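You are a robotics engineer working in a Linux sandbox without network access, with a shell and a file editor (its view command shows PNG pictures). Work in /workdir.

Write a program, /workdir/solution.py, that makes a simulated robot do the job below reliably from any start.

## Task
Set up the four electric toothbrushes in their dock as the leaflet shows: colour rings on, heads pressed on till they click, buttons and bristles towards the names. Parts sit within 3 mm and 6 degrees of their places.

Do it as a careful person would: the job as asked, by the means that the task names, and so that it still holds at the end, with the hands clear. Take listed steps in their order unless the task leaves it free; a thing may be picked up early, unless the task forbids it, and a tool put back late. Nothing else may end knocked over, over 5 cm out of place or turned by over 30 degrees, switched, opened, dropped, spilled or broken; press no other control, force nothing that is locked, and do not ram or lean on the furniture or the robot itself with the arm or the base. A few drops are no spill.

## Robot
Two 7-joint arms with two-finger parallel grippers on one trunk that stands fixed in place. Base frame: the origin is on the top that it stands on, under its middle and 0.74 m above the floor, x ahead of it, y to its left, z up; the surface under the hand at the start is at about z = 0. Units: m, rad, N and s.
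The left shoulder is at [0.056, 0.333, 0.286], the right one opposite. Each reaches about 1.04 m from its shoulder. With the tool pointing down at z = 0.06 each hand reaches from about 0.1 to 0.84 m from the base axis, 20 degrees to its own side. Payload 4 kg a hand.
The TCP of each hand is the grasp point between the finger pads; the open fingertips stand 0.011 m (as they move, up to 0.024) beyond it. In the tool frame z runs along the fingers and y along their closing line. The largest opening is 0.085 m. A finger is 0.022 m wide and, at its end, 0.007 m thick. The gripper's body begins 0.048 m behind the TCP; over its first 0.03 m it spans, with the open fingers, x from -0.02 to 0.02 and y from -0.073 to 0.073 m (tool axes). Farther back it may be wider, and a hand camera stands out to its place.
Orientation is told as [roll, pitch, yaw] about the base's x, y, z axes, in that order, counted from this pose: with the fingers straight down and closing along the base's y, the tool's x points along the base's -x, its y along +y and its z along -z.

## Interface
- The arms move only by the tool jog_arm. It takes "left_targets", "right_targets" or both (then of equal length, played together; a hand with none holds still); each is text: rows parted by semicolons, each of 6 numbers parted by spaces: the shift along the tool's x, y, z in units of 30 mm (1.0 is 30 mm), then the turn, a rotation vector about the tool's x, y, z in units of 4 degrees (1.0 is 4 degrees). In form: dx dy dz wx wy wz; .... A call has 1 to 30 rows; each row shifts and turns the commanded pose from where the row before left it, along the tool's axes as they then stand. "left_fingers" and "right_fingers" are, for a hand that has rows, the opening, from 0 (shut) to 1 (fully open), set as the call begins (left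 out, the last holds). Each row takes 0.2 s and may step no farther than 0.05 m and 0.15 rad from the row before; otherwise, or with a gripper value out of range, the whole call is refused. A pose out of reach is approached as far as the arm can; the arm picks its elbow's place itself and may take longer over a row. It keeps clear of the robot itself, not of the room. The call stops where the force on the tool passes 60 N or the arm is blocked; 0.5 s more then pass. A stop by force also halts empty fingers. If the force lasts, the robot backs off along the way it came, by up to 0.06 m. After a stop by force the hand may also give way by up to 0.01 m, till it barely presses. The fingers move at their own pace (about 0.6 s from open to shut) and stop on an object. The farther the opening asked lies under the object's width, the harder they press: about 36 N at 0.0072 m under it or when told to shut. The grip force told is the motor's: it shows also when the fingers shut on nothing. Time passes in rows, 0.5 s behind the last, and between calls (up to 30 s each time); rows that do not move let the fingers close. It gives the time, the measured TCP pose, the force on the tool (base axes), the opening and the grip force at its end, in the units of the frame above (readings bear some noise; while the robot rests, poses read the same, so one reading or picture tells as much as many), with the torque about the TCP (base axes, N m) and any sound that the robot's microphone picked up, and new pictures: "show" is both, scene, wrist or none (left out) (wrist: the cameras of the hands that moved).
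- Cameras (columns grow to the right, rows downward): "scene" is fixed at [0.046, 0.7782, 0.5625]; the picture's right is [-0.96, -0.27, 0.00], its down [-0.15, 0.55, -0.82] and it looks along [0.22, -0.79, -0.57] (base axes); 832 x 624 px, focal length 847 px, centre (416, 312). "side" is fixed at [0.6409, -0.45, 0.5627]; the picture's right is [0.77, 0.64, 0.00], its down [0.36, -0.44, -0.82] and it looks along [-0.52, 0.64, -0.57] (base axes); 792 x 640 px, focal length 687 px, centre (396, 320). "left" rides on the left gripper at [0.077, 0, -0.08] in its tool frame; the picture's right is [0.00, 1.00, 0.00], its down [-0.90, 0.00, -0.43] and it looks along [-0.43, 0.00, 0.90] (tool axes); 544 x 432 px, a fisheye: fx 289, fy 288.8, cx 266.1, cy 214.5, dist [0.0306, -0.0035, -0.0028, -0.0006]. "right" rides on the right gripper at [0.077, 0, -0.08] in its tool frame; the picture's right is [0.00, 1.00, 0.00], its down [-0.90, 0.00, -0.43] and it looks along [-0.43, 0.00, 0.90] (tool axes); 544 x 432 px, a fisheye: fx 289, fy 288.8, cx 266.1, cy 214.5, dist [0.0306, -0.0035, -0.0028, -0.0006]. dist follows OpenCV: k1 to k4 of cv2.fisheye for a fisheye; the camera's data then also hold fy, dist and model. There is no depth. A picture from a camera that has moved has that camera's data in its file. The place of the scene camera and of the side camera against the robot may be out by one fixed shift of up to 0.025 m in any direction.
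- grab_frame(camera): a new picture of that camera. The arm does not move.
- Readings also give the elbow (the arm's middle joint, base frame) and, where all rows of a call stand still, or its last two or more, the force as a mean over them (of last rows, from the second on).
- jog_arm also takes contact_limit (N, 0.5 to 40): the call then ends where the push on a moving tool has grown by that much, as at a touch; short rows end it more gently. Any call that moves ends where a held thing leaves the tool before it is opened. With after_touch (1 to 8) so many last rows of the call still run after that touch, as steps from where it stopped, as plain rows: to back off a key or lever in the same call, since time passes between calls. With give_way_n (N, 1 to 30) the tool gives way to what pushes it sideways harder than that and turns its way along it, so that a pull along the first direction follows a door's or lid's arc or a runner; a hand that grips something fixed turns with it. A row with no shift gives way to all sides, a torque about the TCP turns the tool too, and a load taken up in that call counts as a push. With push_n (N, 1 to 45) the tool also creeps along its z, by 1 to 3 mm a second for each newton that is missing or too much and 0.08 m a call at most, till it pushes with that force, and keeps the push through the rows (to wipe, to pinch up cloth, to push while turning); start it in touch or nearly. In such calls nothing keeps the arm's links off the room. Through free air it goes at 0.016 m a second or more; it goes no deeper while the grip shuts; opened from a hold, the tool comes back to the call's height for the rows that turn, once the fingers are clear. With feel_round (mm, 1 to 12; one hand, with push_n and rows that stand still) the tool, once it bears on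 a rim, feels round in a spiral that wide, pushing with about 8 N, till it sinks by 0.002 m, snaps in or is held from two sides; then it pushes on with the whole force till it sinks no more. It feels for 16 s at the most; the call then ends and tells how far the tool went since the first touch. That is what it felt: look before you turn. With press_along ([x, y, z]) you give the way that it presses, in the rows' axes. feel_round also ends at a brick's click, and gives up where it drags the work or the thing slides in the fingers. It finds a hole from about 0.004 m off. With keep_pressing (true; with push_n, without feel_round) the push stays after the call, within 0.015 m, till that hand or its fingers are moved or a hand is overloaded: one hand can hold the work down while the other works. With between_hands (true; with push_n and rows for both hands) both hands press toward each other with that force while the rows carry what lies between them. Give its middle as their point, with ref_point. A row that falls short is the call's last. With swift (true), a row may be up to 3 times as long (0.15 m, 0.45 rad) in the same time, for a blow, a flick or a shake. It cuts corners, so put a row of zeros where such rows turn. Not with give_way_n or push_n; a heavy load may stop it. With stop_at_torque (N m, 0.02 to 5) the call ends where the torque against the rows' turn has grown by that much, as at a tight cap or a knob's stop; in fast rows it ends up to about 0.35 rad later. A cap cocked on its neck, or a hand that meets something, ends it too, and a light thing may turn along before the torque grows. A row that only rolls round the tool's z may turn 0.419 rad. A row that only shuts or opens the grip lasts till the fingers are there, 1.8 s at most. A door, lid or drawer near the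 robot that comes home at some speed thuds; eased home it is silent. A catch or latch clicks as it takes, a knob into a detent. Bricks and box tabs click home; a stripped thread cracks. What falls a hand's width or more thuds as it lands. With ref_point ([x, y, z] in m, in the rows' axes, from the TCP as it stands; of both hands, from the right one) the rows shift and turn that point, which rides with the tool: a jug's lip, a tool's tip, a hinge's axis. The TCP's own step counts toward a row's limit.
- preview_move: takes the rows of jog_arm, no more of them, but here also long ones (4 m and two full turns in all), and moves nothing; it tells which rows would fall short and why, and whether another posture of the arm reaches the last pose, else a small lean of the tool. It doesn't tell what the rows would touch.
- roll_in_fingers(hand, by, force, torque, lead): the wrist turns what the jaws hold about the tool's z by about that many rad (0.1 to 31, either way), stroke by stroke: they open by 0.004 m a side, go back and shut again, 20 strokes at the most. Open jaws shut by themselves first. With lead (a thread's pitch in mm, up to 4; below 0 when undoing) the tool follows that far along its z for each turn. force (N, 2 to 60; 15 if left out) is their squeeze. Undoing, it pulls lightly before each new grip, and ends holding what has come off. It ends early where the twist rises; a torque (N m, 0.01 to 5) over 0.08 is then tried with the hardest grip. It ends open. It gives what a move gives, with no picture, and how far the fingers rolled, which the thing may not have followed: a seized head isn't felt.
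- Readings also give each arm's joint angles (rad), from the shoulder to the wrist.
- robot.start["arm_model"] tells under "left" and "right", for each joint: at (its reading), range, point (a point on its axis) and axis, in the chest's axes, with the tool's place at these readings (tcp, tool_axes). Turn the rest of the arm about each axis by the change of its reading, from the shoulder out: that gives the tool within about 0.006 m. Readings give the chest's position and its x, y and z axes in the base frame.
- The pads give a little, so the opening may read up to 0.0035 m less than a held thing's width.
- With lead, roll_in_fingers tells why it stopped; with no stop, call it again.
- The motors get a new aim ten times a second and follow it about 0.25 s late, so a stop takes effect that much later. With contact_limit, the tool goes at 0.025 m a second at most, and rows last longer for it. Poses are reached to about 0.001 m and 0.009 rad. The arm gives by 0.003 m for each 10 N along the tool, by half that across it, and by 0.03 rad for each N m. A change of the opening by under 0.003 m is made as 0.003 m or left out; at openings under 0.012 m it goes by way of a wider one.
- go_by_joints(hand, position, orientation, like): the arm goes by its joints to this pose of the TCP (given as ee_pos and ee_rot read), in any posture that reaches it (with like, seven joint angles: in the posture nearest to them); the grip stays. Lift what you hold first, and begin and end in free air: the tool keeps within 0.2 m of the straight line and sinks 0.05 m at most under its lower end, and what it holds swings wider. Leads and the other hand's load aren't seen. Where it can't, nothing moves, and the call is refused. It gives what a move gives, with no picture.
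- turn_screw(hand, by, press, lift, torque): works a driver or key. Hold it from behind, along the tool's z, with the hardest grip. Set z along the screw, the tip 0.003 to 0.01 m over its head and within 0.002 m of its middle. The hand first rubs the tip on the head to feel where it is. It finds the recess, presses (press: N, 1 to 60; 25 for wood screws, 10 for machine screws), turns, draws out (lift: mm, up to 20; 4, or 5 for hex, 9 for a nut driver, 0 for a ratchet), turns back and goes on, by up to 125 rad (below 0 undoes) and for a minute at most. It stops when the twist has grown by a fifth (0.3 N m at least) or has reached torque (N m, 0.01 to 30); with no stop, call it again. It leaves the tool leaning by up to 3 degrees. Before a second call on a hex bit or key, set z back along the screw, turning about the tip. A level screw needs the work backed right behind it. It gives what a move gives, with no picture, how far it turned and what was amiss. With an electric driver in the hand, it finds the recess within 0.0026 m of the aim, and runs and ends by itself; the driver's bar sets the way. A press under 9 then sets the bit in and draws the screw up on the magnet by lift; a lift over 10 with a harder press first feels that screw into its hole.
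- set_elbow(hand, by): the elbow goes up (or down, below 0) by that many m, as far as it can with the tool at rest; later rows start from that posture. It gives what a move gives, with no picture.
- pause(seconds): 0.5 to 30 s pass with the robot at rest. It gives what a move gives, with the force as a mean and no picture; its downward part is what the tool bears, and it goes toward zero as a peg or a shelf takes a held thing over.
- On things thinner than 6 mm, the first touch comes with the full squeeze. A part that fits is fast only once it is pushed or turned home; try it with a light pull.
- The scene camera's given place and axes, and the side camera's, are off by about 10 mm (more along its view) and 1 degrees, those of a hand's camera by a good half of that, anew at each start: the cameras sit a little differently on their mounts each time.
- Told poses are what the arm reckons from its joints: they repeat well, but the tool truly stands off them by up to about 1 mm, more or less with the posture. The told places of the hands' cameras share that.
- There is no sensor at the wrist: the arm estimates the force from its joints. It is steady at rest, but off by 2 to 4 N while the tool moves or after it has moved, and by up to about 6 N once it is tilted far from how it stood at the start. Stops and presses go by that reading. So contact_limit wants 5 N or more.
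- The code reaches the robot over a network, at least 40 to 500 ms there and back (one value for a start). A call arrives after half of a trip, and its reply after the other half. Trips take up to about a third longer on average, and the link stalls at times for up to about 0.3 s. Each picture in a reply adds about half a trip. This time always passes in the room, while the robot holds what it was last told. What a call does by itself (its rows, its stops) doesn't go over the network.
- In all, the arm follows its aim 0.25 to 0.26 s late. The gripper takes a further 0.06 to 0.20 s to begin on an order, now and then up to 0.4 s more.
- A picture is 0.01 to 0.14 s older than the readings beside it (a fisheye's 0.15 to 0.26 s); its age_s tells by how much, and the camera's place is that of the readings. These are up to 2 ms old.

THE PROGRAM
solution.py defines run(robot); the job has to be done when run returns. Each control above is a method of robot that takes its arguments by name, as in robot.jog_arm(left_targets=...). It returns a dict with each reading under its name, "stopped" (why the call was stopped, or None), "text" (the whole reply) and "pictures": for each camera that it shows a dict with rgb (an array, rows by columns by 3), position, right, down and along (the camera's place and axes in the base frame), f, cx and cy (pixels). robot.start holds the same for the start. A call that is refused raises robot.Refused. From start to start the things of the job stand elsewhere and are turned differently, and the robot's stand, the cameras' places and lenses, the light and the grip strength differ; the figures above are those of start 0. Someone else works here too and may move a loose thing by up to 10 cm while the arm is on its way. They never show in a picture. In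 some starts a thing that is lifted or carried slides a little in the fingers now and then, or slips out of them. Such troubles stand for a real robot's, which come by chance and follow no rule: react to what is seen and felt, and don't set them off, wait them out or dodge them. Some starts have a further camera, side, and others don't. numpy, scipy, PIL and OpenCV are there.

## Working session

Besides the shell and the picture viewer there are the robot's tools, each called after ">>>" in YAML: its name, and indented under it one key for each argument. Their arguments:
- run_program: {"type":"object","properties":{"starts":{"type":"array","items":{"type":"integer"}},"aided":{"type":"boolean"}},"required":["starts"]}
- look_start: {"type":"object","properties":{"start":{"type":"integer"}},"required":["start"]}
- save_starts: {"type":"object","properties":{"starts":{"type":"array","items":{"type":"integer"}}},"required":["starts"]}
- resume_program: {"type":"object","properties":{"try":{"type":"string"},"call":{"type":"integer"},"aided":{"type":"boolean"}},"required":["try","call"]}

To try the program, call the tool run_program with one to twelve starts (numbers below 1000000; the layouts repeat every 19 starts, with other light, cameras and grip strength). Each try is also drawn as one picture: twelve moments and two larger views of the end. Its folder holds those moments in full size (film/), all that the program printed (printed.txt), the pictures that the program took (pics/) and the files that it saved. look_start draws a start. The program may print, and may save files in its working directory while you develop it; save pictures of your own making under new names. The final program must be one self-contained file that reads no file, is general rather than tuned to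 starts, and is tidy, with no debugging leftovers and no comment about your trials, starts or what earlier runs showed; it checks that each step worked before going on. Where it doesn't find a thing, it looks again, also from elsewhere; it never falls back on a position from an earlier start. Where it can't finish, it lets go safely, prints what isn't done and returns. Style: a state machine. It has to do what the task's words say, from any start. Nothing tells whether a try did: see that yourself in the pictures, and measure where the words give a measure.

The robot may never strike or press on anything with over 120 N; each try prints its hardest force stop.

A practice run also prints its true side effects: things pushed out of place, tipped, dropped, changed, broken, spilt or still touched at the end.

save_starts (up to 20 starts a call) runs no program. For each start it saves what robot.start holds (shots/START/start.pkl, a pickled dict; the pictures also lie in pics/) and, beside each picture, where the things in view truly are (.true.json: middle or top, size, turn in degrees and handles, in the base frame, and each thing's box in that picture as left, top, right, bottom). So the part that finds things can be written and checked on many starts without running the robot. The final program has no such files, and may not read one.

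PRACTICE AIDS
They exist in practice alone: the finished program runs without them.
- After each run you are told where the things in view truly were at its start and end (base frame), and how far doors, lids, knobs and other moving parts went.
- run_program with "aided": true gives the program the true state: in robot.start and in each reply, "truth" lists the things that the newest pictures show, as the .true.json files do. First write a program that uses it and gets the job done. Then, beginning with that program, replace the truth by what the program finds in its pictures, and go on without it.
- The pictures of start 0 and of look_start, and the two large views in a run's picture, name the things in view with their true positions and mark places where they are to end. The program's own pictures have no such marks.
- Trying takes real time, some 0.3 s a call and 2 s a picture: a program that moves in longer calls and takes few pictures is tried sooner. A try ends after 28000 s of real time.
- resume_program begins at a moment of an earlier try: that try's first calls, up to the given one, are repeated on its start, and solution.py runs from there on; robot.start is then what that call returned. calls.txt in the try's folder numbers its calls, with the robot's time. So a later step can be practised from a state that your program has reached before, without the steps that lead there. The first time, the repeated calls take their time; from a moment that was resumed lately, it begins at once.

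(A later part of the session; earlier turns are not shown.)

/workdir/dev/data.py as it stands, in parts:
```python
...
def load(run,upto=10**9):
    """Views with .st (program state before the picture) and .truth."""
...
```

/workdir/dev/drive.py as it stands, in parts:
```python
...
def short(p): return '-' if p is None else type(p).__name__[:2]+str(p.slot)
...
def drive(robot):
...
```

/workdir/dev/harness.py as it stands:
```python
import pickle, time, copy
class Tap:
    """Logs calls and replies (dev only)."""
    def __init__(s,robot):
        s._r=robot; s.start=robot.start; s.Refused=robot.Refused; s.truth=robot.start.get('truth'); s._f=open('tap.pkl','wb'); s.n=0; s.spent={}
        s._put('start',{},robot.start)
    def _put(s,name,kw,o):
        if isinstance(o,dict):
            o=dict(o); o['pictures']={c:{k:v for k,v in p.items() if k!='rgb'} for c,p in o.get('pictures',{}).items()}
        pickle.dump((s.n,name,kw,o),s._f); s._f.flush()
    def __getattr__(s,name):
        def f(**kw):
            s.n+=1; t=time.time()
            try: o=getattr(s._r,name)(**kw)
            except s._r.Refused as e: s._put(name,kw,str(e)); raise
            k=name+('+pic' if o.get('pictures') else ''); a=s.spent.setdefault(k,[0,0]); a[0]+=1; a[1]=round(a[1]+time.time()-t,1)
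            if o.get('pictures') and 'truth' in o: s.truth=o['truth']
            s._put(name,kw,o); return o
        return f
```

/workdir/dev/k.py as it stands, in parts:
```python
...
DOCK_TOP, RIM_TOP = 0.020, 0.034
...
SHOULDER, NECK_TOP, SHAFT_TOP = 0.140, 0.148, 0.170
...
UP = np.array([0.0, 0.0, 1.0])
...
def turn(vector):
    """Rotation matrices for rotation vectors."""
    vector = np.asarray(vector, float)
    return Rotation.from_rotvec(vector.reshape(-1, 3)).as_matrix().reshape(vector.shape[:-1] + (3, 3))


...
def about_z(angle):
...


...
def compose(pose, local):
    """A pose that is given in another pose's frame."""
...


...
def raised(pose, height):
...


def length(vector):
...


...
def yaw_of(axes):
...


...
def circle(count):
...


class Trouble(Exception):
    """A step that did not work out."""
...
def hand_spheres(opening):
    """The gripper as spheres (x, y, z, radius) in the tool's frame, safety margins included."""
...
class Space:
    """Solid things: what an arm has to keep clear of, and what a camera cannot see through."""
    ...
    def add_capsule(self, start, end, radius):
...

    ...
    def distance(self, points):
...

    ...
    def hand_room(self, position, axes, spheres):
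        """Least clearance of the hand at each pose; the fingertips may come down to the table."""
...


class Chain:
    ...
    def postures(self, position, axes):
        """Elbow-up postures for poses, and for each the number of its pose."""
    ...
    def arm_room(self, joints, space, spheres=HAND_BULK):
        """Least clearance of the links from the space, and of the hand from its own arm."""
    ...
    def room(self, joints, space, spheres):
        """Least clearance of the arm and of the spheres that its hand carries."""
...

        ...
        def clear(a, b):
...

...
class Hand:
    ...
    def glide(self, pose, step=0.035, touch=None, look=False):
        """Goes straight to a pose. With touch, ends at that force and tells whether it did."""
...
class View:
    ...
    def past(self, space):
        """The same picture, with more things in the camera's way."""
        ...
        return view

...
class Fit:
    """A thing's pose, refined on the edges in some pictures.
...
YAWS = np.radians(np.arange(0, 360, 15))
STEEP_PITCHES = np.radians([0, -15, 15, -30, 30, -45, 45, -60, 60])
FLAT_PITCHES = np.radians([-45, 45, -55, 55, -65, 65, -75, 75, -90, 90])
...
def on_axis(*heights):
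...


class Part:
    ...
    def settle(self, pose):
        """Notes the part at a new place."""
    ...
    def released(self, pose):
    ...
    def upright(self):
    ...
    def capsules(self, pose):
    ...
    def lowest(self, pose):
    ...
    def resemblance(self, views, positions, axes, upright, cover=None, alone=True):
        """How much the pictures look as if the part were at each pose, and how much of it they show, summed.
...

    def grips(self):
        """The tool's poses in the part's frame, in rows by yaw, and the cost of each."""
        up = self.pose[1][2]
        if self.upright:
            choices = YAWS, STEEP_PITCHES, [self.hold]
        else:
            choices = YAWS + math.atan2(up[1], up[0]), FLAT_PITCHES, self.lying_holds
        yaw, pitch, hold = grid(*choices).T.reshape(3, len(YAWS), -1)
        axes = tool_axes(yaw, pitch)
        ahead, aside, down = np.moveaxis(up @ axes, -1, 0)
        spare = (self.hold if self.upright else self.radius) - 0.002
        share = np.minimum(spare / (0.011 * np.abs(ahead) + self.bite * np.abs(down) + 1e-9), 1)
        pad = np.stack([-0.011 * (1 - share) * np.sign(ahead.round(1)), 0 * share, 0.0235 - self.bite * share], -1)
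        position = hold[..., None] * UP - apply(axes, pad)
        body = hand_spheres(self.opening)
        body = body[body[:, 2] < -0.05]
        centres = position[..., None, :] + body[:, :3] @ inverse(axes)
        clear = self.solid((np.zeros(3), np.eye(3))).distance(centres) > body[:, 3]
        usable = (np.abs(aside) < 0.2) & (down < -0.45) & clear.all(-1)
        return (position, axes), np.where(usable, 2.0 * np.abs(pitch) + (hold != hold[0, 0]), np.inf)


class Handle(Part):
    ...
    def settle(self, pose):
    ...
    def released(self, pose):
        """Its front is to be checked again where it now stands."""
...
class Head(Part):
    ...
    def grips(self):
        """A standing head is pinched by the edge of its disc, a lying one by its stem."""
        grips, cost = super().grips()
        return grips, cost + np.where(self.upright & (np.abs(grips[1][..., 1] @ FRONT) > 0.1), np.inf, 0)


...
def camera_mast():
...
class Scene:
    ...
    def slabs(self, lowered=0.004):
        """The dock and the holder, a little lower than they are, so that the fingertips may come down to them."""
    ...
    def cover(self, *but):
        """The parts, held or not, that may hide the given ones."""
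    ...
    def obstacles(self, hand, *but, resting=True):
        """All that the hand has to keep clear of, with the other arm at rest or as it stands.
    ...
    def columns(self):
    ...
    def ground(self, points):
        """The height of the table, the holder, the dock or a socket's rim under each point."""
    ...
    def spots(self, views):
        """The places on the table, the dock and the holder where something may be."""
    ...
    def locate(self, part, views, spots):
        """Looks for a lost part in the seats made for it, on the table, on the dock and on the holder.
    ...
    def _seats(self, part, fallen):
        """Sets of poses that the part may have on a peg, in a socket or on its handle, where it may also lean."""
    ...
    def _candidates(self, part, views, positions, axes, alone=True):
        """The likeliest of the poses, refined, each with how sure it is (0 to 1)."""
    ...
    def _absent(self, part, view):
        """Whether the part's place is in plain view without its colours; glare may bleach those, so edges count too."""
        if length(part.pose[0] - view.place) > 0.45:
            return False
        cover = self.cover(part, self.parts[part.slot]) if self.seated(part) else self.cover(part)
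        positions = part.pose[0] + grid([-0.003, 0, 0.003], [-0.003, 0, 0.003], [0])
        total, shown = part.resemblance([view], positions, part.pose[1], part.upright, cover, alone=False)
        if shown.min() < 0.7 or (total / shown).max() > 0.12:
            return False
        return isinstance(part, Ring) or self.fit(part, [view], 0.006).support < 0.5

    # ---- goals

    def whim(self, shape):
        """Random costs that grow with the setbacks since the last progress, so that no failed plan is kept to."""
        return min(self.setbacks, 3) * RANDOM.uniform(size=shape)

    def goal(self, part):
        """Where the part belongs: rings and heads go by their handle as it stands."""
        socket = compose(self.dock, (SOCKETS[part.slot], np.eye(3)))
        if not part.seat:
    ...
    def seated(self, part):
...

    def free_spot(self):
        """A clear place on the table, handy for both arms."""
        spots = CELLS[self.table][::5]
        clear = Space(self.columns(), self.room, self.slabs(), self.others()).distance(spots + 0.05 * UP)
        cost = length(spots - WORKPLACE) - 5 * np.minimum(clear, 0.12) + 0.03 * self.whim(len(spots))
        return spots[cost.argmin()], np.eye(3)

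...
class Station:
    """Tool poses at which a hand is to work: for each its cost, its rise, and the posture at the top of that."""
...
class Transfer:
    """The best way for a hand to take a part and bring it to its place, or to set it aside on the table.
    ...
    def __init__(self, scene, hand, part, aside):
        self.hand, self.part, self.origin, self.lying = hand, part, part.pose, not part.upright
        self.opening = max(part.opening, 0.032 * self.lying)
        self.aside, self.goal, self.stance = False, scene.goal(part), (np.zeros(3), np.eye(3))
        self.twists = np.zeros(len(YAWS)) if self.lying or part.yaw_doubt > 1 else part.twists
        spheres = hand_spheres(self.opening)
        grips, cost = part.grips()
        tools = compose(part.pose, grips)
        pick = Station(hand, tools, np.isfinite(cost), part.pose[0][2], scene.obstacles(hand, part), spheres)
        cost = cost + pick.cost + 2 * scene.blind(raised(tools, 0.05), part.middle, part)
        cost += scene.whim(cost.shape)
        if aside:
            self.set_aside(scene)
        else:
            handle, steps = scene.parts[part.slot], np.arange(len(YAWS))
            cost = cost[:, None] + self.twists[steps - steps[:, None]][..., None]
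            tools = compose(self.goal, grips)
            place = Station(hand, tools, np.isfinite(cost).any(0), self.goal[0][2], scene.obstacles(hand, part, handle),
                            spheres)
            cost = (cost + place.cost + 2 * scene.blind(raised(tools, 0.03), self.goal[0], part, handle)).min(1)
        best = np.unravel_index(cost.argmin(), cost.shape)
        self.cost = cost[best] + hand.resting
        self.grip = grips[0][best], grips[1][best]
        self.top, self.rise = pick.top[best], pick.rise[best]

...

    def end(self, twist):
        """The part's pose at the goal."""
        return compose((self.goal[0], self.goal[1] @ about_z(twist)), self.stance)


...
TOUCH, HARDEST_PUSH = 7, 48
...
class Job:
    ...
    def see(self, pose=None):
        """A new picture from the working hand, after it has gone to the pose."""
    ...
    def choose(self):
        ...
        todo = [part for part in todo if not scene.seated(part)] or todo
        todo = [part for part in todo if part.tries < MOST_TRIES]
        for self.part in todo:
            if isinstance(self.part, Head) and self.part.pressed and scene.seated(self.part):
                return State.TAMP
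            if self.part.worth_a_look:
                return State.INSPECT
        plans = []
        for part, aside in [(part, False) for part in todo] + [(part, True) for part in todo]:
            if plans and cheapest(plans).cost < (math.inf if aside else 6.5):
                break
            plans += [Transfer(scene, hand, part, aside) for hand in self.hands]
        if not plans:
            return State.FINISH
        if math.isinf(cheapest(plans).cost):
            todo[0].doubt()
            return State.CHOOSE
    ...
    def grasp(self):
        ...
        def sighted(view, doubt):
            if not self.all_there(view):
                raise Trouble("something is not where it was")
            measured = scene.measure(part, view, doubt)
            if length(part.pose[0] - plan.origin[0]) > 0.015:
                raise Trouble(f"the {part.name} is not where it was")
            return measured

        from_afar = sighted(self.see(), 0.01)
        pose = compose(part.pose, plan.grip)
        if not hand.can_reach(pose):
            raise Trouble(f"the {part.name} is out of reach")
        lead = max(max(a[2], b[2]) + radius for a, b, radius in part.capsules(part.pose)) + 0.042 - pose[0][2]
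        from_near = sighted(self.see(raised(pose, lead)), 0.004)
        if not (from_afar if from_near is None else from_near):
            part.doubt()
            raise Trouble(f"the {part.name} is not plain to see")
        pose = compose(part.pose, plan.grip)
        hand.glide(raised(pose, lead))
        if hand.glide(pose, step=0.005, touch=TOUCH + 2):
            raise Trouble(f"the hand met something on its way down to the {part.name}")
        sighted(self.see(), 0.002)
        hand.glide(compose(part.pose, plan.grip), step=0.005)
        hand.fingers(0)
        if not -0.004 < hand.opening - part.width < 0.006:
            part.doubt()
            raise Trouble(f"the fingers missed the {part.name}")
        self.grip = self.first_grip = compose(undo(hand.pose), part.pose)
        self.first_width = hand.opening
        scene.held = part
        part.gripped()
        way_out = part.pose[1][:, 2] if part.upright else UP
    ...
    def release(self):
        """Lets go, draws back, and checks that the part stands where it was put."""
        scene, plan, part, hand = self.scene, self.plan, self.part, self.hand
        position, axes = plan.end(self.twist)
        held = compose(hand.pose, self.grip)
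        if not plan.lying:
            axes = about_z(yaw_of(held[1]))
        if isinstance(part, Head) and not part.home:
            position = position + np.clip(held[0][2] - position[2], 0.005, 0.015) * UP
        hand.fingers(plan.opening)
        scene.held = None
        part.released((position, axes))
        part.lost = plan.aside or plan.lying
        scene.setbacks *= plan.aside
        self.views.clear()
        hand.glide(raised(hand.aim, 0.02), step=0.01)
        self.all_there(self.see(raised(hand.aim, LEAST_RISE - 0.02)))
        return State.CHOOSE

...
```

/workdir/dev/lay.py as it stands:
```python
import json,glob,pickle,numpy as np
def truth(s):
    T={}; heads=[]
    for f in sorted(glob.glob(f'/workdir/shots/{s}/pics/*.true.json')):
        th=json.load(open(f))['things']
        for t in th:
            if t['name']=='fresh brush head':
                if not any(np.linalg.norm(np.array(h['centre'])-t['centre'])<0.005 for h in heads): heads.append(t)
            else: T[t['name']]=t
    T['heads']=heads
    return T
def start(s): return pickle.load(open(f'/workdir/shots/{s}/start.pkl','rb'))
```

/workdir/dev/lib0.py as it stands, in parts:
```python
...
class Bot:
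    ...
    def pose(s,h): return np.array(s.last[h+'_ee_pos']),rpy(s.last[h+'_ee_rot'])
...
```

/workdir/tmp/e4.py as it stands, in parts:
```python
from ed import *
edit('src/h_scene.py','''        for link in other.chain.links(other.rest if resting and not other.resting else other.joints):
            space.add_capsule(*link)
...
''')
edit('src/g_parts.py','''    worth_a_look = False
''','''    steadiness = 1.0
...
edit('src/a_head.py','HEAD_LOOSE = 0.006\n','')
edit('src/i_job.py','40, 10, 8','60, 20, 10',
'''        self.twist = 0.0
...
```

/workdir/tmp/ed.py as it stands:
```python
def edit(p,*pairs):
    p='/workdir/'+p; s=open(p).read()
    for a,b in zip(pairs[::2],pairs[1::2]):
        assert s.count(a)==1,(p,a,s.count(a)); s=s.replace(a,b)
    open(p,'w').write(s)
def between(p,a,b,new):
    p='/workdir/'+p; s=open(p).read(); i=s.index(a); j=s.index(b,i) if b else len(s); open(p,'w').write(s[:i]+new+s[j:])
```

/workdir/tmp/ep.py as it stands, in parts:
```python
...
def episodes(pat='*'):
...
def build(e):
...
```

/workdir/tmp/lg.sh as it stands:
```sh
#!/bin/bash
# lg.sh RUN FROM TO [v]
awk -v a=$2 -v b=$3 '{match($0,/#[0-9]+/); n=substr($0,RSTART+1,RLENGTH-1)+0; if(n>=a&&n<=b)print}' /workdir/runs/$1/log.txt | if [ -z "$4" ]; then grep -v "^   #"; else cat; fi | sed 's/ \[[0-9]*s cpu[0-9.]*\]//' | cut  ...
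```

```bash
cd /workdir/tmp; export OPENBLAS_NUM_THREADS=1; cat > y7.py <<'E'
from ep import *
ims=[]
for e in episodes('014_start47'):
    if e['tag'] not in('14.47#433','14.47#553'): continue
    sc,p,W=build(e); ha=sc.parts[p.slot]; print(e['tag'],e['t'],ha.lost,ha.pose[0]*1000,[ (t['name'][:9],t['centre'],t['tilt']) for t in W[0].truth if t['centre'][2]>0.1 and t['name'][:4]!='leaf'])
    for n in(1,3):
        seen=[v.past(sc.cover(p,ha)) for v in W[:n]]
        for poses in sc._seats(p,True)[1:]:
            tot,sh=p.resemblance(seen,*poses,True,alone=False); r=sc._candidates(p,seen,*poses,alone=False)
            print(n,tot.max().round(2),sh.max().round(2),[(round(s,2),P[0]*1000,np.degrees(np.arccos(P[1][2,2])).round()) for s,P in r])
E
python y7.py
```

```text
14.47#433 {'name': 'fresh brush head', 'centre': [0.269, -0.122, 0.221], 'size': [0.014, 0.018, 0.077], 'yaw': -123.0, 'tilt': 9, 'foot_top_z': [0.181, 0.26]} False [ 236.7 -132.4   19.9] [('black too', [0.251, -0.126, 0.106], 11), ('red brush', [0.262, -0.121, 0.163], 11), ('white too', [0.288, -0.102, 0.105], 0), ('purple br', [0.289, -0.102, 0.164], 180), ('pink toot', [0.339, -0.071, 0.105], 0), ('yellow br', [0.339, -0.072, 0.164], 180), ('green too', [0.393, -0.041, 0.105], 0), ('blue brus', [0.393, -0.042, 0.164], 0), ('fresh bru', [0.269, -0.122, 0.221], 9)]
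1 0.0 1.0 []
1 0.0 1.0 []
3 0.0 1.14 []
3 0.0 1.71 []
14.47#553 {'name': 'fresh brush head', 'centre': [0.237, -0.136, 0.221], 'size': [0.014, 0.018, 0.077], 'yaw': -114.0, 'tilt': 10, 'foot_top_z': [0.181, 0.261]} False [340.2 -71.5  20. ] [('black too', [0.236, -0.131, 0.105], 0), ('red brush', [0.235, -0.132, 0.164], 0), ('white too', [0.288, -0.101, 0.105], 0), ('purple br', [0.289, -0.102, 0.164], 180), ('pink toot', [0.326, -0.062, 0.106], 12), ('yellow br', [0.315, -0.055, 0.163], 168), ('green too', [0.392, -0.041, 0.105], 0), ('blue brus', [0.392, -0.042, 0.164], 0), ('fresh bru', [0.237, -0.136, 0.221], 10), ('fresh bru', [0.308, -0.051, 0.211], 14), ('fresh bru', [0.289, -0.103, 0.206], 0)]
1 0.0 1.0 []
1 0.0 1.0 []
3 1.0 2.0 [(np.float64(0.2), array([339.7, -70.4, 180.8]), np.float64(2.0))]
3 1.0 2.0 [(np.float64(0.19), array([338.6, -70. , 185.2]), np.float64(11.0))]
```

```bash
cd /workdir/tmp; export OPENBLAS_NUM_THREADS=1; W=130 ./lg.sh 014_start47 388 610 | awk '{if($2=="SEARCH"||$2=="SURVEY"||$2=="INSPECT") print $1,$2,$3,$4,$5; else print}' | cut -c1-110; python v3.py 014_start47 416 433 black "fresh"
```

```text
#388-390 RECOVER He0 
#390-390 CHOOSE He0 
#390-399 SEARCH He0 Ha0(1,-0,-0,1°) Ha1(1,-0,0,-1°)
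#399-399 CHOOSE He0 right cost 5.4 pitch 65 rise 0.20 aside False
#399-409 GRASP He0 TROUBLE the hand met something on its way down to the head of the black brush
#409-411 RECOVER He0 
#411-411 CHOOSE He0 right cost 5.2 pitch 75 rise 0.20 aside False
#411-423 GRASP He0 
#423-425 CARRY He0 
#425-430 INSERT He0 gap 13.3 F [0.6 1.1 2.5]
#430-433 RELEASE He0 (-0,1,-9,-0°,tilt3/0)
#433-433 CHOOSE He0 
#433-443 SEARCH He0 Ha0(-14,-6,-1,1°,tilt11/0) Ha1(1,-0,0,-1°)
#443-443 CHOOSE He1 right cost 3.6 pitch 15 rise 0.20 aside False
#443-455 GRASP He1 
#455-456 CARRY He1 
#456-461 INSERT He1 gap 12.1 F [ 0.4 -0.2  0.4]
#461-472 PRESS He1 home True
#472-475 RELEASE He1 (1,-0,1,0°)
#475-475 CHOOSE He2 right cost 3.7 pitch 15 rise 0.20 aside False
#475-487 GRASP He2 
#487-488 CARRY He2 
#488-493 INSERT He2 gap 14.3 F [-0.9 -0.8  1.5]
#493-511 PRESS He2 home False
#511-514 RELEASE He2 (0,0,-5,1°)
#514-514 CHOOSE He3 right cost 1.8 pitch 15 rise 0.20 aside False
#514-517 GRASP He3 TROUBLE something is not where it was
#517-518 RECOVER He3 
#518-518 CHOOSE Ha0 
#518-533 SEARCH Ha0 Ha0(21,-32,-68,108°,tilt11/90) Ha1(1,-1,0,0°)
#533-533 CHOOSE Ri0 
#533-540 SEARCH Ri0 Ha0LOST Ha1(2,-1,0,2°)
#540-540 CHOOSE Ha0 
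#540-544 SEARCH Ha0 Ha0(1,-0,0,-3°) Ha1(2,-1,0,2°)
#544-544 CHOOSE Ri0 
#544-549 SEARCH Ri0 Ha0(1,-0,0,-3°) Ha1(2,-1,0,2°)
#549-549 CHOOSE He0 
#549-553 SEARCH He0 Ha0(1,-0,0,-3°) Ha1(2,-1,0,2°)
#553-553 CHOOSE He2 
#553-571 SEARCH He2 Ha0(1,-0,0,-3°) Ha1(2,-1,0,2°)
#571-594 SURVEY He2 Ha0(1,-0,0,-3°) Ha1(2,-1,0,2°)
#594-594 CHOOSE He3 right cost 4.2 pitch 15 rise 0.20 aside False
#594-606 GRASP He3 
#606-608 CARRY He3 TROUBLE stopped (right hand): the held thing left the tool; the commanded pose is now the m
#608-610 RECOVER He3 
#610-610 CHOOSE He3 
#610-618 SEARCH He3 Ha0(1,-0,0,-3°) Ha1(2,-1,0,2°)
416 jog r [380.3, -269.6, 56.9] F [0, -1, 2] w31.5   | fre [400, -259, 7] t90 y125
417 jog r [381.3, -269.2, 56.7] F [0, -1, 1] w31.5  
418 jog r [381.4, -270.0, 27.4] F [0, 0, 2] w31.5  
419 jog r [381.6, -269.8, 27.9] F [1, 0, 2] w31.5   | fre [400, -259, 7] t90 y125
420 jog r [381.4, -269.9, 27.6] F [0, 0, 1] w31.5  
421 jog r [381.3, -269.9, 27.5] F [0, 0, 1] w14.1  
422 jog r [382.2, -269.2, 52.9] F [-1, 0, 0] w14.1  
423 jog r [381.4, -269.3, 230.8] F [0, 0, 1] w14.1   | fre [400, -259, 211] t90 y145
424 go_ r [279.5, -168.8, 290.3] F [1, 0, 1] w14.1  
425 go_ r [251.3, -145.4, 283.0] F [1, 0, 0] w14.1  
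426 jog r [251.3, -145.5, 282.9] F [1, 0, 0] w14.1   | bla [235, -132, 105] t0 y31 | fre [238, -130, 304] t1 y135
428 jog r [249.5, -147.0, 220.2] F [0, 1, 1] w14.1   | bla [235, -132, 105] t0 y31 | fre [238, -131, 242] t2 y131
429 jog r [251.3, -145.7, 220.3] F [-1, 0, 0] w14.1  
430 jog r [251.3, -145.5, 203.5] F [1, 1, 2] w14.1  
431 jog r [251.4, -145.5, 203.5] F [1, 1, 3] w31.5  
432 jog r [251.7, -146.0, 223.9] F [0, 1, -1] w31.5  
433 jog r [252.2, -145.8, 298.2] F [-1, 0, -1] w31.5   | bla [235, -132, 105] t0 y31 | fre [238, -132, 222] t3 y135
```

```bash
cd /workdir/tmp; export OPENBLAS_NUM_THREADS=1; cat > e1.py <<'E'
from ed import *
edit('src/h_scene.py','''        cover = self.cover(part, self.parts[part.slot]) if self.seated(part) else self.cover(part)
''','''        if isinstance(part, Handle) and self.seated(part) and self._askew(part, view):
            return True
        cover = self.cover(part, self.parts[part.slot]) if self.seated(part) else self.cover(part)
''','''    # ---- goals
''','''    def _askew(self, handle, view):
        """Whether a handle that is taken to stand plumb in its socket is seen to lean in it."""
        def fit(lean):
            spread = (0.001,) * 3 + (0.003 + length(lean) / 4,) * 2 + (1e-4,)
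            return Fit(handle_outline, (handle.pose[0], turn(lean) @ handle.pose[1]), [view], spread, 5, cover)

        cover = Space(self.cover(*self.parts[handle.slot::4]), self.columns())
        plumb = fit(0 * UP)
        if plumb.support > 0.45 or plumb.shown < 60:
            return False
        best = max(map(fit, 0.17 * circle(12)), key=lambda each: each.strength)
        return best.support > 0.45 and best.strength > 1.5 * plumb.strength and best.pose[1][2, 2] < 0.995

    # ---- goals
''','''    def free_spot(self):''','''    def blocked(self, part):
        """Whether another part is in the way down to the part's goal."""
        others = self.others(*self.parts[part.slot::4])
        column = self.goal(part)[0] + on_axis(*np.arange(0.005, 0.2, 0.005))
        return bool(others.capsules) and others.distance(column).min() < part.radius

    def strays(self):
        """The parts that are on the dock but not in their seats."""
        return [part for part in self.parts if not self.seated(part) and part.pose[0][2] < SHOULDER / 2
                and self.ground(np.array(part.capsules(part.pose)[0][:2])).max() >= DOCK_TOP]

    def free_spot(self):''',
'grips, cost = part.grips()','grips, cost = part.grips(aside)',
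'''            place = Station(hand, tools, np.isfinite(cost).any(0), self.goal[0][2], scene.obstacles(hand, part, handle),
                            spheres)
''','''            wanted = np.isfinite(cost).any(0) & (not scene.blocked(part))
            place = Station(hand, tools, wanted, self.goal[0][2], scene.obstacles(hand, part, handle), spheres)
''','''    def end(self, twist):''','''    def pick(self):
        """The tool's pose to take the part in, as it is now seen; how a lying part is rolled makes no difference."""
        position, axes = self.part.pose
        return compose((position, axes @ about_z(-self.lying * yaw_of(self.origin[1].T @ axes))), self.grip)

    def end(self, twist):''')
edit('src/g_parts.py','''    def grips(self):
        """The tool's poses in the part's frame, in rows by yaw, and the cost of each."""
''','''    def grips(self, anyhow):
        """The tool's poses in the part's frame, in rows by yaw, and the cost of each.

        With anyhow, they need not be fit for bringing a lying part upright.
        """
''','''        else:
            choices = YAWS + math.atan2(up[1], up[0]), FLAT_PITCHES, self.lying_holds
''','''        elif anyhow:
            holds = self.balance + (self.balance - self.radius).clip(0) * np.array([0, -0.5, 0.5, -1, 1])
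            choices = YAWS + math.atan2(up[1], up[0]), STEEP_PITCHES, holds
        else:
            choices = YAWS + math.atan2(up[1], up[0]), FLAT_PITCHES, self.lying_holds
'''.replace('(self.balance - self.radius).clip(0)','max(0.8 * self.balance - 0.004, 0)'),
'''        usable = (np.abs(aside) < 0.2) & (down < -0.45) & clear.all(-1)''','''        usable = (np.abs(aside) < 0.2) & ((down < -0.45) | anyhow) & clear.all(-1)''',
'''    def grips(self):
        """A standing''','''    def grips(self, anyhow):
        """A standing''','super().grips()','super().grips(anyhow)')
s=open('/workdir/src/i_job.py').read().replace('compose(part.pose, plan.grip)','plan.pick()'); open('/workdir/src/i_job.py','w').write(s)
edit('src/i_job.py','''[(part, True) for part in todo]:''','''[(part, True) for part in scene.strays() + todo]:''',
'''        if hand.glide(pose, step=0.005, touch=TOUCH + 2):
            raise Trouble(f"the hand met something on its way down to the {part.name}")
        sighted(self.see(), 0.002)
        hand.glide(plan.pick(), step=0.005)
''','''        touched = hand.glide(pose, step=0.005, touch=TOUCH + 2)
        if touched and hand.pose[0][2] - pose[0][2] > 0.004 * plan.lying:
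            raise Trouble(f"the hand met something on its way down to the {part.name}")
        sighted(self.see(), 0.002)
        pose = plan.pick()
        hand.glide(raised(pose, touched * (hand.pose[0][2] + 0.003 - pose[0][2])), step=0.005)
''',
'''        part.released((position, axes))
        part.lost = plan.aside or plan.lying
''','''        if plan.lying:
            part.settle((position, axes))
        else:
            part.released((position, axes))
        part.lost = plan.aside or plan.lying and isinstance(part, Head)
''')
E
python e1.py; cd ..; cat src/*.py > dev/k.py; cd tmp; cat > y8.py <<'E'
"""plans for dropped parts, located with all the episode's views (cached)"""
from ep import *
C=pickle.load(open('loc.pkl','rb')) if os.path.exists('loc.pkl') else {}; n=np.zeros(3,int)
for e in episodes():
    t=e['t']; c=np.array(t['centre'])
    if c[2]>0.06 or (t['tilt']%180<30 and c[2]<0.01): continue
    sc,p,W=build(e)
    if e['tag'] not in C: sc.locate(p,W[:3],sc.spots(W[:3])); C[e['tag']]=None if p.lost else p.pose; pickle.dump(C,open('loc.pkl','wb'))
    if C[e['tag']] is None: continue
    p.settle(C[e['tag']])
    if length(p.middle-c)>0.025: continue
    sc.room.fields=[lambda P:0.7-P[:,0]]
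    for q in sc.parts[:4]:
        if q is not p and e['run'][:3]=='017' and q.lost: q.settle(sc.goal(q))
    if e['i']>=4 and e['run'][:3]=='017' and not sc.seated(sc.parts[p.slot]): sc.parts[p.slot].settle(sc.goal(sc.parts[p.slot]))
    a,b=(min(Transfer(sc,h,p,aside).cost for h in sc.hands) for aside in(False,True)); k_=0 if a<99 else 1 if b<99 else 2; n[k_]+=1
    if k_: print(e['tag'],drive.short(p),(c*1000).astype(int),t['tilt'],f'{a:.1f} {b:.1f}',flush=True)
print('direct/aside/none',n)
E
time python y8.py
```

```text
13.2#63 Ha1 [ 202 -222   12] 91 inf inf
14.47#610 He3 [443  -4   7] 90 inf inf
15.45#352 Ha1 [126 256  12] 91 inf inf
16.51#516 He2 [111 -11   7] 90 inf inf
16.54#489 He3 [ 336 -160    7] 93 inf inf
16.56#67 Ha1 [ 253 -172   25] 106 inf inf
16.60#132 Ha1 [182 184  12] 91 inf inf
17.65#262 Ha1 [ 282 -275   11] 91 inf inf
17.66#133 Ri0 [ 264 -126   24] 0 inf inf
17.66#155 He1 [ 271 -139   30] 82 inf inf
17.66#235 He3 [ 360 -145    7] 93 inf inf
17.67#130 Ri0 [266 197   8] 95 inf inf
17.67#261 Ha3 [271 122  12] 91 inf inf
17.68#107 He0 [216 -72  18] 71 inf inf
17.68#175 Ri1 [ 309 -113    8] 95 inf inf
17.69#211 He2 [ 411 -313    7] 93 inf inf
17.69#262 Ri2 [ 326 -106   24] 0 inf inf
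17.69#288 Ha0 [ 346 -325   12] 91 inf inf
direct/aside/none [34  0 18]
real	5m27.580s
user	5m19.616s
sys	0m6.688s
```

```bash
cd /workdir/tmp; export OPENBLAS_NUM_THREADS=1; cat > y9.py <<'E'
from ep import *
C=pickle.load(open('loc.pkl','rb')); ims=[]
tags='13.2#63 14.47#610 15.45#352 16.51#516 16.54#489 16.56#67 16.60#132 17.65#262 17.66#133 17.66#155 17.66#235 17.67#130 17.67#261 17.68#107 17.68#175 17.69#211 17.69#262 17.69#288'.split()
for e in episodes():
    if e['tag'] not in tags: continue
    sc,p,W=build(e); p.settle(C[e['tag']]); sc.room.fields=[lambda P:0.7-P[:,0]]
    g,c=p.grips(True); ok=np.isfinite(c); T=compose(p.pose,(g[0][ok],g[1][ok])); sp=hand_spheres(max(p.opening,0.032*(not p.upright))); o=f"{e['tag']} {drive.short(p)} n{ok.sum()}"
    mast=camera_mast()
    for nm,S in(('table',Space()),('slabs',sc.slabs()),('screens',sc.screens),('others',sc.others(p)),('all',sc.obstacles(sc.hands[0],p))):
        S=Space(S); S.add_capsule((9,9,9),(9,9,10),0.1); r=S.hand_room(*T,sp); o+=f" {nm} {r.max()*1000:.1f}"
    print(o, 'low',round(p.lowest(p.pose)*1000,1))
E
python y9.py
```

```text
13.2#63 Ha1 n54 table 31.4 slabs 17.1 screens 31.4 others 31.0 all 10.8 low -1.1
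14.47#610 He3 n88 table 32.8 slabs -4.0 screens 5.3 others -7.5 all -7.5 low -0.8
15.45#352 Ha1 n54 table 33.2 slabs 9.0 screens 33.2 others 33.2 all 9.0 low 0.2
16.51#516 He2 n88 table 33.5 slabs 21.2 screens 28.9 others -8.8 all -8.9 low -0.5
16.54#489 He3 n88 table 31.9 slabs 1.1 screens 16.5 others 31.9 all -4.4 low -2.4
16.56#67 Ha1 n52 table 53.7 slabs 26.8 screens 53.7 others -4.7 all -4.7 low -1.3
16.60#132 Ha1 n54 table 33.6 slabs 12.0 screens 33.6 others 1.7 all -3.0 low 0.2
17.65#262 Ha1 n54 table 32.2 slabs -5.9 screens 32.2 others 19.5 all -5.9 low -1.5
17.66#133 Ri0 n216 table 55.4 slabs -10.1 screens 55.4 others -1.8 all -11.5 low 15.4
17.66#155 He1 n88 table 61.0 slabs 7.8 screens 61.0 others -7.6 all -7.6 low 20.6
17.66#235 He3 n88 table 33.4 slabs -5.1 screens 33.4 others -3.0 all -5.1 low 0.1
17.67#130 Ri0 n90 table 26.8 slabs -9.4 screens 26.8 others -10.7 all -10.7 low -0.1
17.67#261 Ha3 n54 table 31.9 slabs -8.1 screens 31.9 others -12.5 all -15.6 low -1.1
17.68#107 He0 n90 table 56.0 slabs 3.4 screens 56.0 others -6.8 all -6.8 low 2.3
17.68#175 Ri1 n90 table 30.6 slabs -8.4 screens 30.6 others -1.0 all -8.4 low 0.2
17.69#211 He2 n88 table 34.5 slabs 29.5 screens 34.5 others 24.9 all -19.7 low 0.9
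17.69#262 Ri2 n216 table 55.5 slabs -7.5 screens 55.5 others -5.4 all -7.5 low 15.5
17.69#288 Ha0 n54 table 31.7 slabs 31.2 screens 31.7 others 31.7 all 31.2 low -1.1
```

```bash
cd /workdir/tmp; export OPENBLAS_NUM_THREADS=1; cat > y9.py <<'E'
from ep import *
C=pickle.load(open('loc.pkl','rb')); ims=[]
tags='13.2#63 15.45#352 17.69#211 17.69#288'.split()
for e in episodes():
    if e['tag'] not in tags: continue
    sc,p,W=build(e); p.settle(C[e['tag']]); sc.room.fields=[lambda P:0.7-P[:,0]]
    g,c=p.grips(True); ok=np.isfinite(c); T=compose(p.pose,(g[0][ok],g[1][ok])); sp=hand_spheres(max(p.opening,0.032*(not p.upright)))
    for h in sc.hands:
        S=sc.obstacles(h,p); r0=S.hand_room(*T,sp); r1=np.min([S.hand_room(T[0]+z*UP,T[1],sp) for z in np.linspace(0,0.095,9)],0); j,ix=h.chain.postures(*T)
        ar=h.chain.arm_room(j,S) if len(j) else np.array([-1]); print(e['tag'],h.side,(r0>0).sum(),(r1>0).sum(),len(set(ix)),(ar>0).sum(),len(set(ix[ar>0])&set(np.flatnonzero(r1>0))) if len(j) else 0,p.pose[1][:,2].round(2))
E
python y9.py
```

```text
13.2#63 left 9 9 4 0 0 [-0.1 -1.  -0. ]
13.2#63 right 9 9 4 0 0 [-0.1 -1.  -0. ]
15.45#352 left 5 5 9 0 0 [-1.  -0.1  0. ]
15.45#352 right 0 0 31 56 0 [-1.  -0.1  0. ]
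17.69#211 left 0 0 58 148 0 [0.1 1.  0. ]
17.69#211 right 0 0 52 88 0 [0.1 1.  0. ]
17.69#288 left 17 17 0 0 0 [-0.5 -0.9 -0. ]
17.69#288 right 17 17 8 0 0 [-0.5 -0.9 -0. ]
```

```bash
cd /workdir; wc -l src/*.py dev/*.py; cat solution.py; cat dev/cfg.py; cat dev/drive.py; cat dev/mess.py
```

```text
   134 src/a_head.py
   275 src/b_kin.py
   136 src/c_hand.py
   133 src/d_view.py
   231 src/e_fit.py
   110 src/f_find.py
   293 src/g_parts.py
   501 src/h_scene.py
   455 src/i_job.py
     6 dev/cfg.py
    95 dev/data.py
    58 dev/drive.py
    19 dev/harness.py
  2268 dev/k.py
    44 dev/kin0.py
    12 dev/lay.py
    66 dev/lib0.py
    42 dev/mess.py
    50 dev/vis0.py
  4928 total
import sys
sys.path.insert(0,'/workdir/dev')
from mess import drive
def run(robot): drive(robot)
import os
SEED=0
def drops(rng):
    return sabotage(rng) if rng.uniform()<0.5 else []
def sabotage(rng):
    return [(int(4*k+rng.integers(4)),str(rng.choice(['CARRY','CARRY','INSERT']))) for k in range(3)]
"""Dev wrapper: logs each state and compares with the truth when aided."""
import time,pickle,os,traceback
import numpy as np, math
import k
from k import *
from harness import Tap
def tname(part):
    return {Handle:BRUSHES[part.slot][0]+' toothbrush handle',Ring:BRUSHES[part.slot][1]+' brush ring',Head:'fresh brush head'}[type(part)]
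def tpose(part,truth):
    c=[t for t in truth or [] if t['name']==tname(part)]
    if not c or part.pose is None: return None
    mid=part.pose[0]+part.pose[1][:,2]*{Handle:0.085,Ring:0.004,Head:0.0385}[type(part)]+(part.pose[1]@FRONT*0.002 if type(part) is Head else 0)
    t=min(c,key=lambda t:length(np.array(t['centre'])-mid)); return t,mid
def perr(part,truth):
    r=tpose(part,truth)
    if r is None: return '?'
    t,mid=r; d=(mid-t['centre'])*1000; a=np.degrees(wrap(yaw_of(part.pose[1])-np.radians(t['yaw'])))
    return f"({d[0]:.0f},{d[1]:.0f},{d[2]:.0f}"+('' if type(part) is Ring else f",{a:.0f}°")+(f",tilt{t['tilt']}/{np.degrees(math.acos(min(1,part.pose[1][2,2]))):.0f}" if t['tilt']>1 else '')+')'
def short(p): return '-' if p is None else type(p).__name__[:2]+str(p.slot)
class Dev(Job):
    def __init__(s,robot):
        s.tap=robot; super().__init__(robot); s.f=open('log.txt','w'); s.t0=time.time(); s.snap=open('snap.pkl','wb'); s.line=[]
        import cfg; s.drops=cfg.drops(np.random.default_rng(int(abs(robot.start['left_ee_pos'][0]+robot.start['right_ee_pos'][1])*1e4)+cfg.SEED))
    def log(s,*a): print(*a,file=s.f,flush=True)
    def see(s,pose=None):
        st=dict(dock=s.scene.dock,holder=s.scene.holder,parts=[dict(p.__dict__,probes=None,lying_probes=None,views=None) for p in s.scene.parts],held=s.scene.held and s.scene.parts.index(s.scene.held),grip=s.grip,first_grip=s.first_grip,mount={h.side:h.mount for h in s.hands},state=s.state.name,part=s.part and s.scene.parts.index(s.part))
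        try: v=super().see(pose)
        finally: pickle.dump((s.tap.n,st),s.snap); s.snap.flush()
        if s.scene.held: s.log(f'   #{s.tap.n} held {perr(s.part,s.tap.truth)} grip {(s.grip[0]*1000).round(1)}')
        return v
    def step(s,state):
        s.state=state; t=time.time(); c=time.process_time(); n=s.tap.n
        if s.scene.held and state in (State.CARRY,State.INSERT) and (s.scene.parts.index(s.part),state.name) in s.drops:
            s.drops.remove((s.scene.parts.index(s.part),state.name)); s.hand.fingers(s.part.width+0.008); s.hand.fingers(0); s.log(f'#{s.tap.n} SABOTAGE {short(s.part)} before {state.name}')
        try: nx=super().step(state)
        except Trouble as e:
            s.log(f'#{n}-{s.tap.n} {state.name} {short(s.part)} TROUBLE {e}'); print(f'#{s.tap.n}',end=' '); raise
        x=''; T=s.tap.truth
        if state is State.CHOOSE and nx is State.GRASP: x=f'{s.plan.hand.side} cost {s.plan.cost:.1f} pitch {np.degrees(math.acos(min(1,-s.plan.grip[1][2,2]))):.0f} rise {s.plan.rise:.2f} aside {s.plan.aside}'
        if state in (State.SURVEY,State.SEARCH,State.VERIFY): x=' '.join(short(p)+('LOST' if p.lost else perr(p,T)) for p in s.scene.parts)
        if state is State.INSPECT: x=' '.join(f'{short(p)}{perr(p,T)}d{np.degrees(p.yaw_doubt):.1f}' for p in s.scene.parts[:4] if not p.lost)
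        if state is State.INSERT: x=f'gap {(compose(s.hand.pose,s.grip)[0][2]-s.plan.end(0)[0][2])*1000:.1f} F {s.hand.force}'
        if state in (State.PRESS,State.TAMP): x=f'home {s.part.home}'
        if state is State.RELEASE: x=perr(s.part,T)
        s.log(f'#{n}-{s.tap.n} {state.name} {short(s.part)} {x} [{time.time()-t:.0f}s cpu{time.process_time()-c:.1f}]')
        return nx
def drive(robot):
    np.set_printoptions(precision=1,suppress=True,linewidth=200)
    robot=Tap(robot); j=Dev(robot)
    om=j.scene.measure
    def m(part,view,doubt=0.006,stays=False):
        r=om(part,view,doubt,stays)
        if not stays: j.log(f'   #{robot.n} measure {short(part)} {r} {perr(part,robot.truth)} d{np.degrees(part.yaw_doubt):.1f}')
        return r
    j.scene.measure=m
    try: j.run()
    except Exception: j.log(traceback.format_exc()); print(traceback.format_exc()[-600:])
    print(f'{time.time()-j.t0:.0f}s cpu {time.process_time():.0f} calls {robot.n}')
"""Dev: seats three handles, then drops the other parts here and there and takes search pictures of each."""
from drive import *
import drive as D
class Mess(Dev):
    def __init__(s,robot):
        super().__init__(robot); s.drops=[]; s.rng=np.random.default_rng(int(abs(robot.start['left_ee_pos'][0]+robot.start['right_ee_pos'][1])*1e4))
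        last=int(s.rng.choice([1,1,1,0,2,3])); s.script=[i for i in range(4) if i!=last]+[8,4,9,5,10,11,6,last]; s.seat=set(range(4))-{last}; s.n=0
    def choose(s):
        while s.script:
            i=s.script[0]; p=s.scene.parts[i]
            if p.lost or p.tries>=2 or s.scene.seated(p): s.script.pop(0); continue
            s.plan=cheapest(Transfer(s.scene,h,p,i not in s.seat) for h in s.hands); s.part=p
            if math.isinf(s.plan.cost): s.script.pop(0); continue
            return State.GRASP
        return State.END
    def carry(s):
        sc,p,h=s.scene,s.part,s.hand; i=sc.parts.index(p)
        if i in s.seat: return super().carry()
        s.script.pop(0); r=s.rng.uniform()
        over=compose(sc.dock,(SOCKETS[p.slot]+s.rng.normal(size=3)*(0.025,0.025,0),np.eye(3)))[0]
        at=over if r<0.6 or i<4 else p.pose[0]+s.rng.uniform()*(over-p.pose[0])
        tools=compose((np.append(at[:2],0.22),about_z(YAWS)),undo(s.grip))
        cost,top=h.chain.stations(tools[0],tools[1],0.0,sc.obstacles(h),hand_spheres(0.04))
        if np.isfinite(cost.min()): s.go(h,top[(cost+0.2*np.abs(top-h.joints).sum(1)).argmin()])
        p.pose=compose(h.pose,s.grip)[0]*(1,1,0),np.eye(3); h.fingers(0.05); h.wait(); sc.held=None; p.lost=True; s.views.clear()
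        known=[np.array(t['centre']) for t in getattr(s,'all',[])]; aim=p.middle; n0=s.tap.n; s.state=State.SEARCH; got=None
        for j in range(4):
            v=s.see_from_best(aim,lambda e:0)
            if v is None: break
            T=[t for t in s.tap.truth if t['name']==tname(p) and (i<8 or ((t['tilt']>5 or t['centre'][2]>0.1) and all(length(np.array(t['centre'])-q)>0.01 for q in getattr(s,'heads',[]))))]
            if T: got=T[0]; aim=np.array(got['centre'])
            elif got is None: aim=WORKPLACE+(0.0,0.3*(-1)**j,0.03)
            if got and j>=2: break
        if got and i>=8: s.heads=getattr(s,'heads',[])+[aim]
        s.log(f'#{n0}-{s.tap.n} SEARCH {short(p)} {got}')
        s.views.clear()
        return State.CHOOSE
    def step(s,state):
        if state is State.CARRY and s.scene.parts.index(s.part) not in s.seat: s.state=state; return s.carry()
        return super().step(state)
def drive(robot):
    D.Dev=Mess; D.drive(robot)
```

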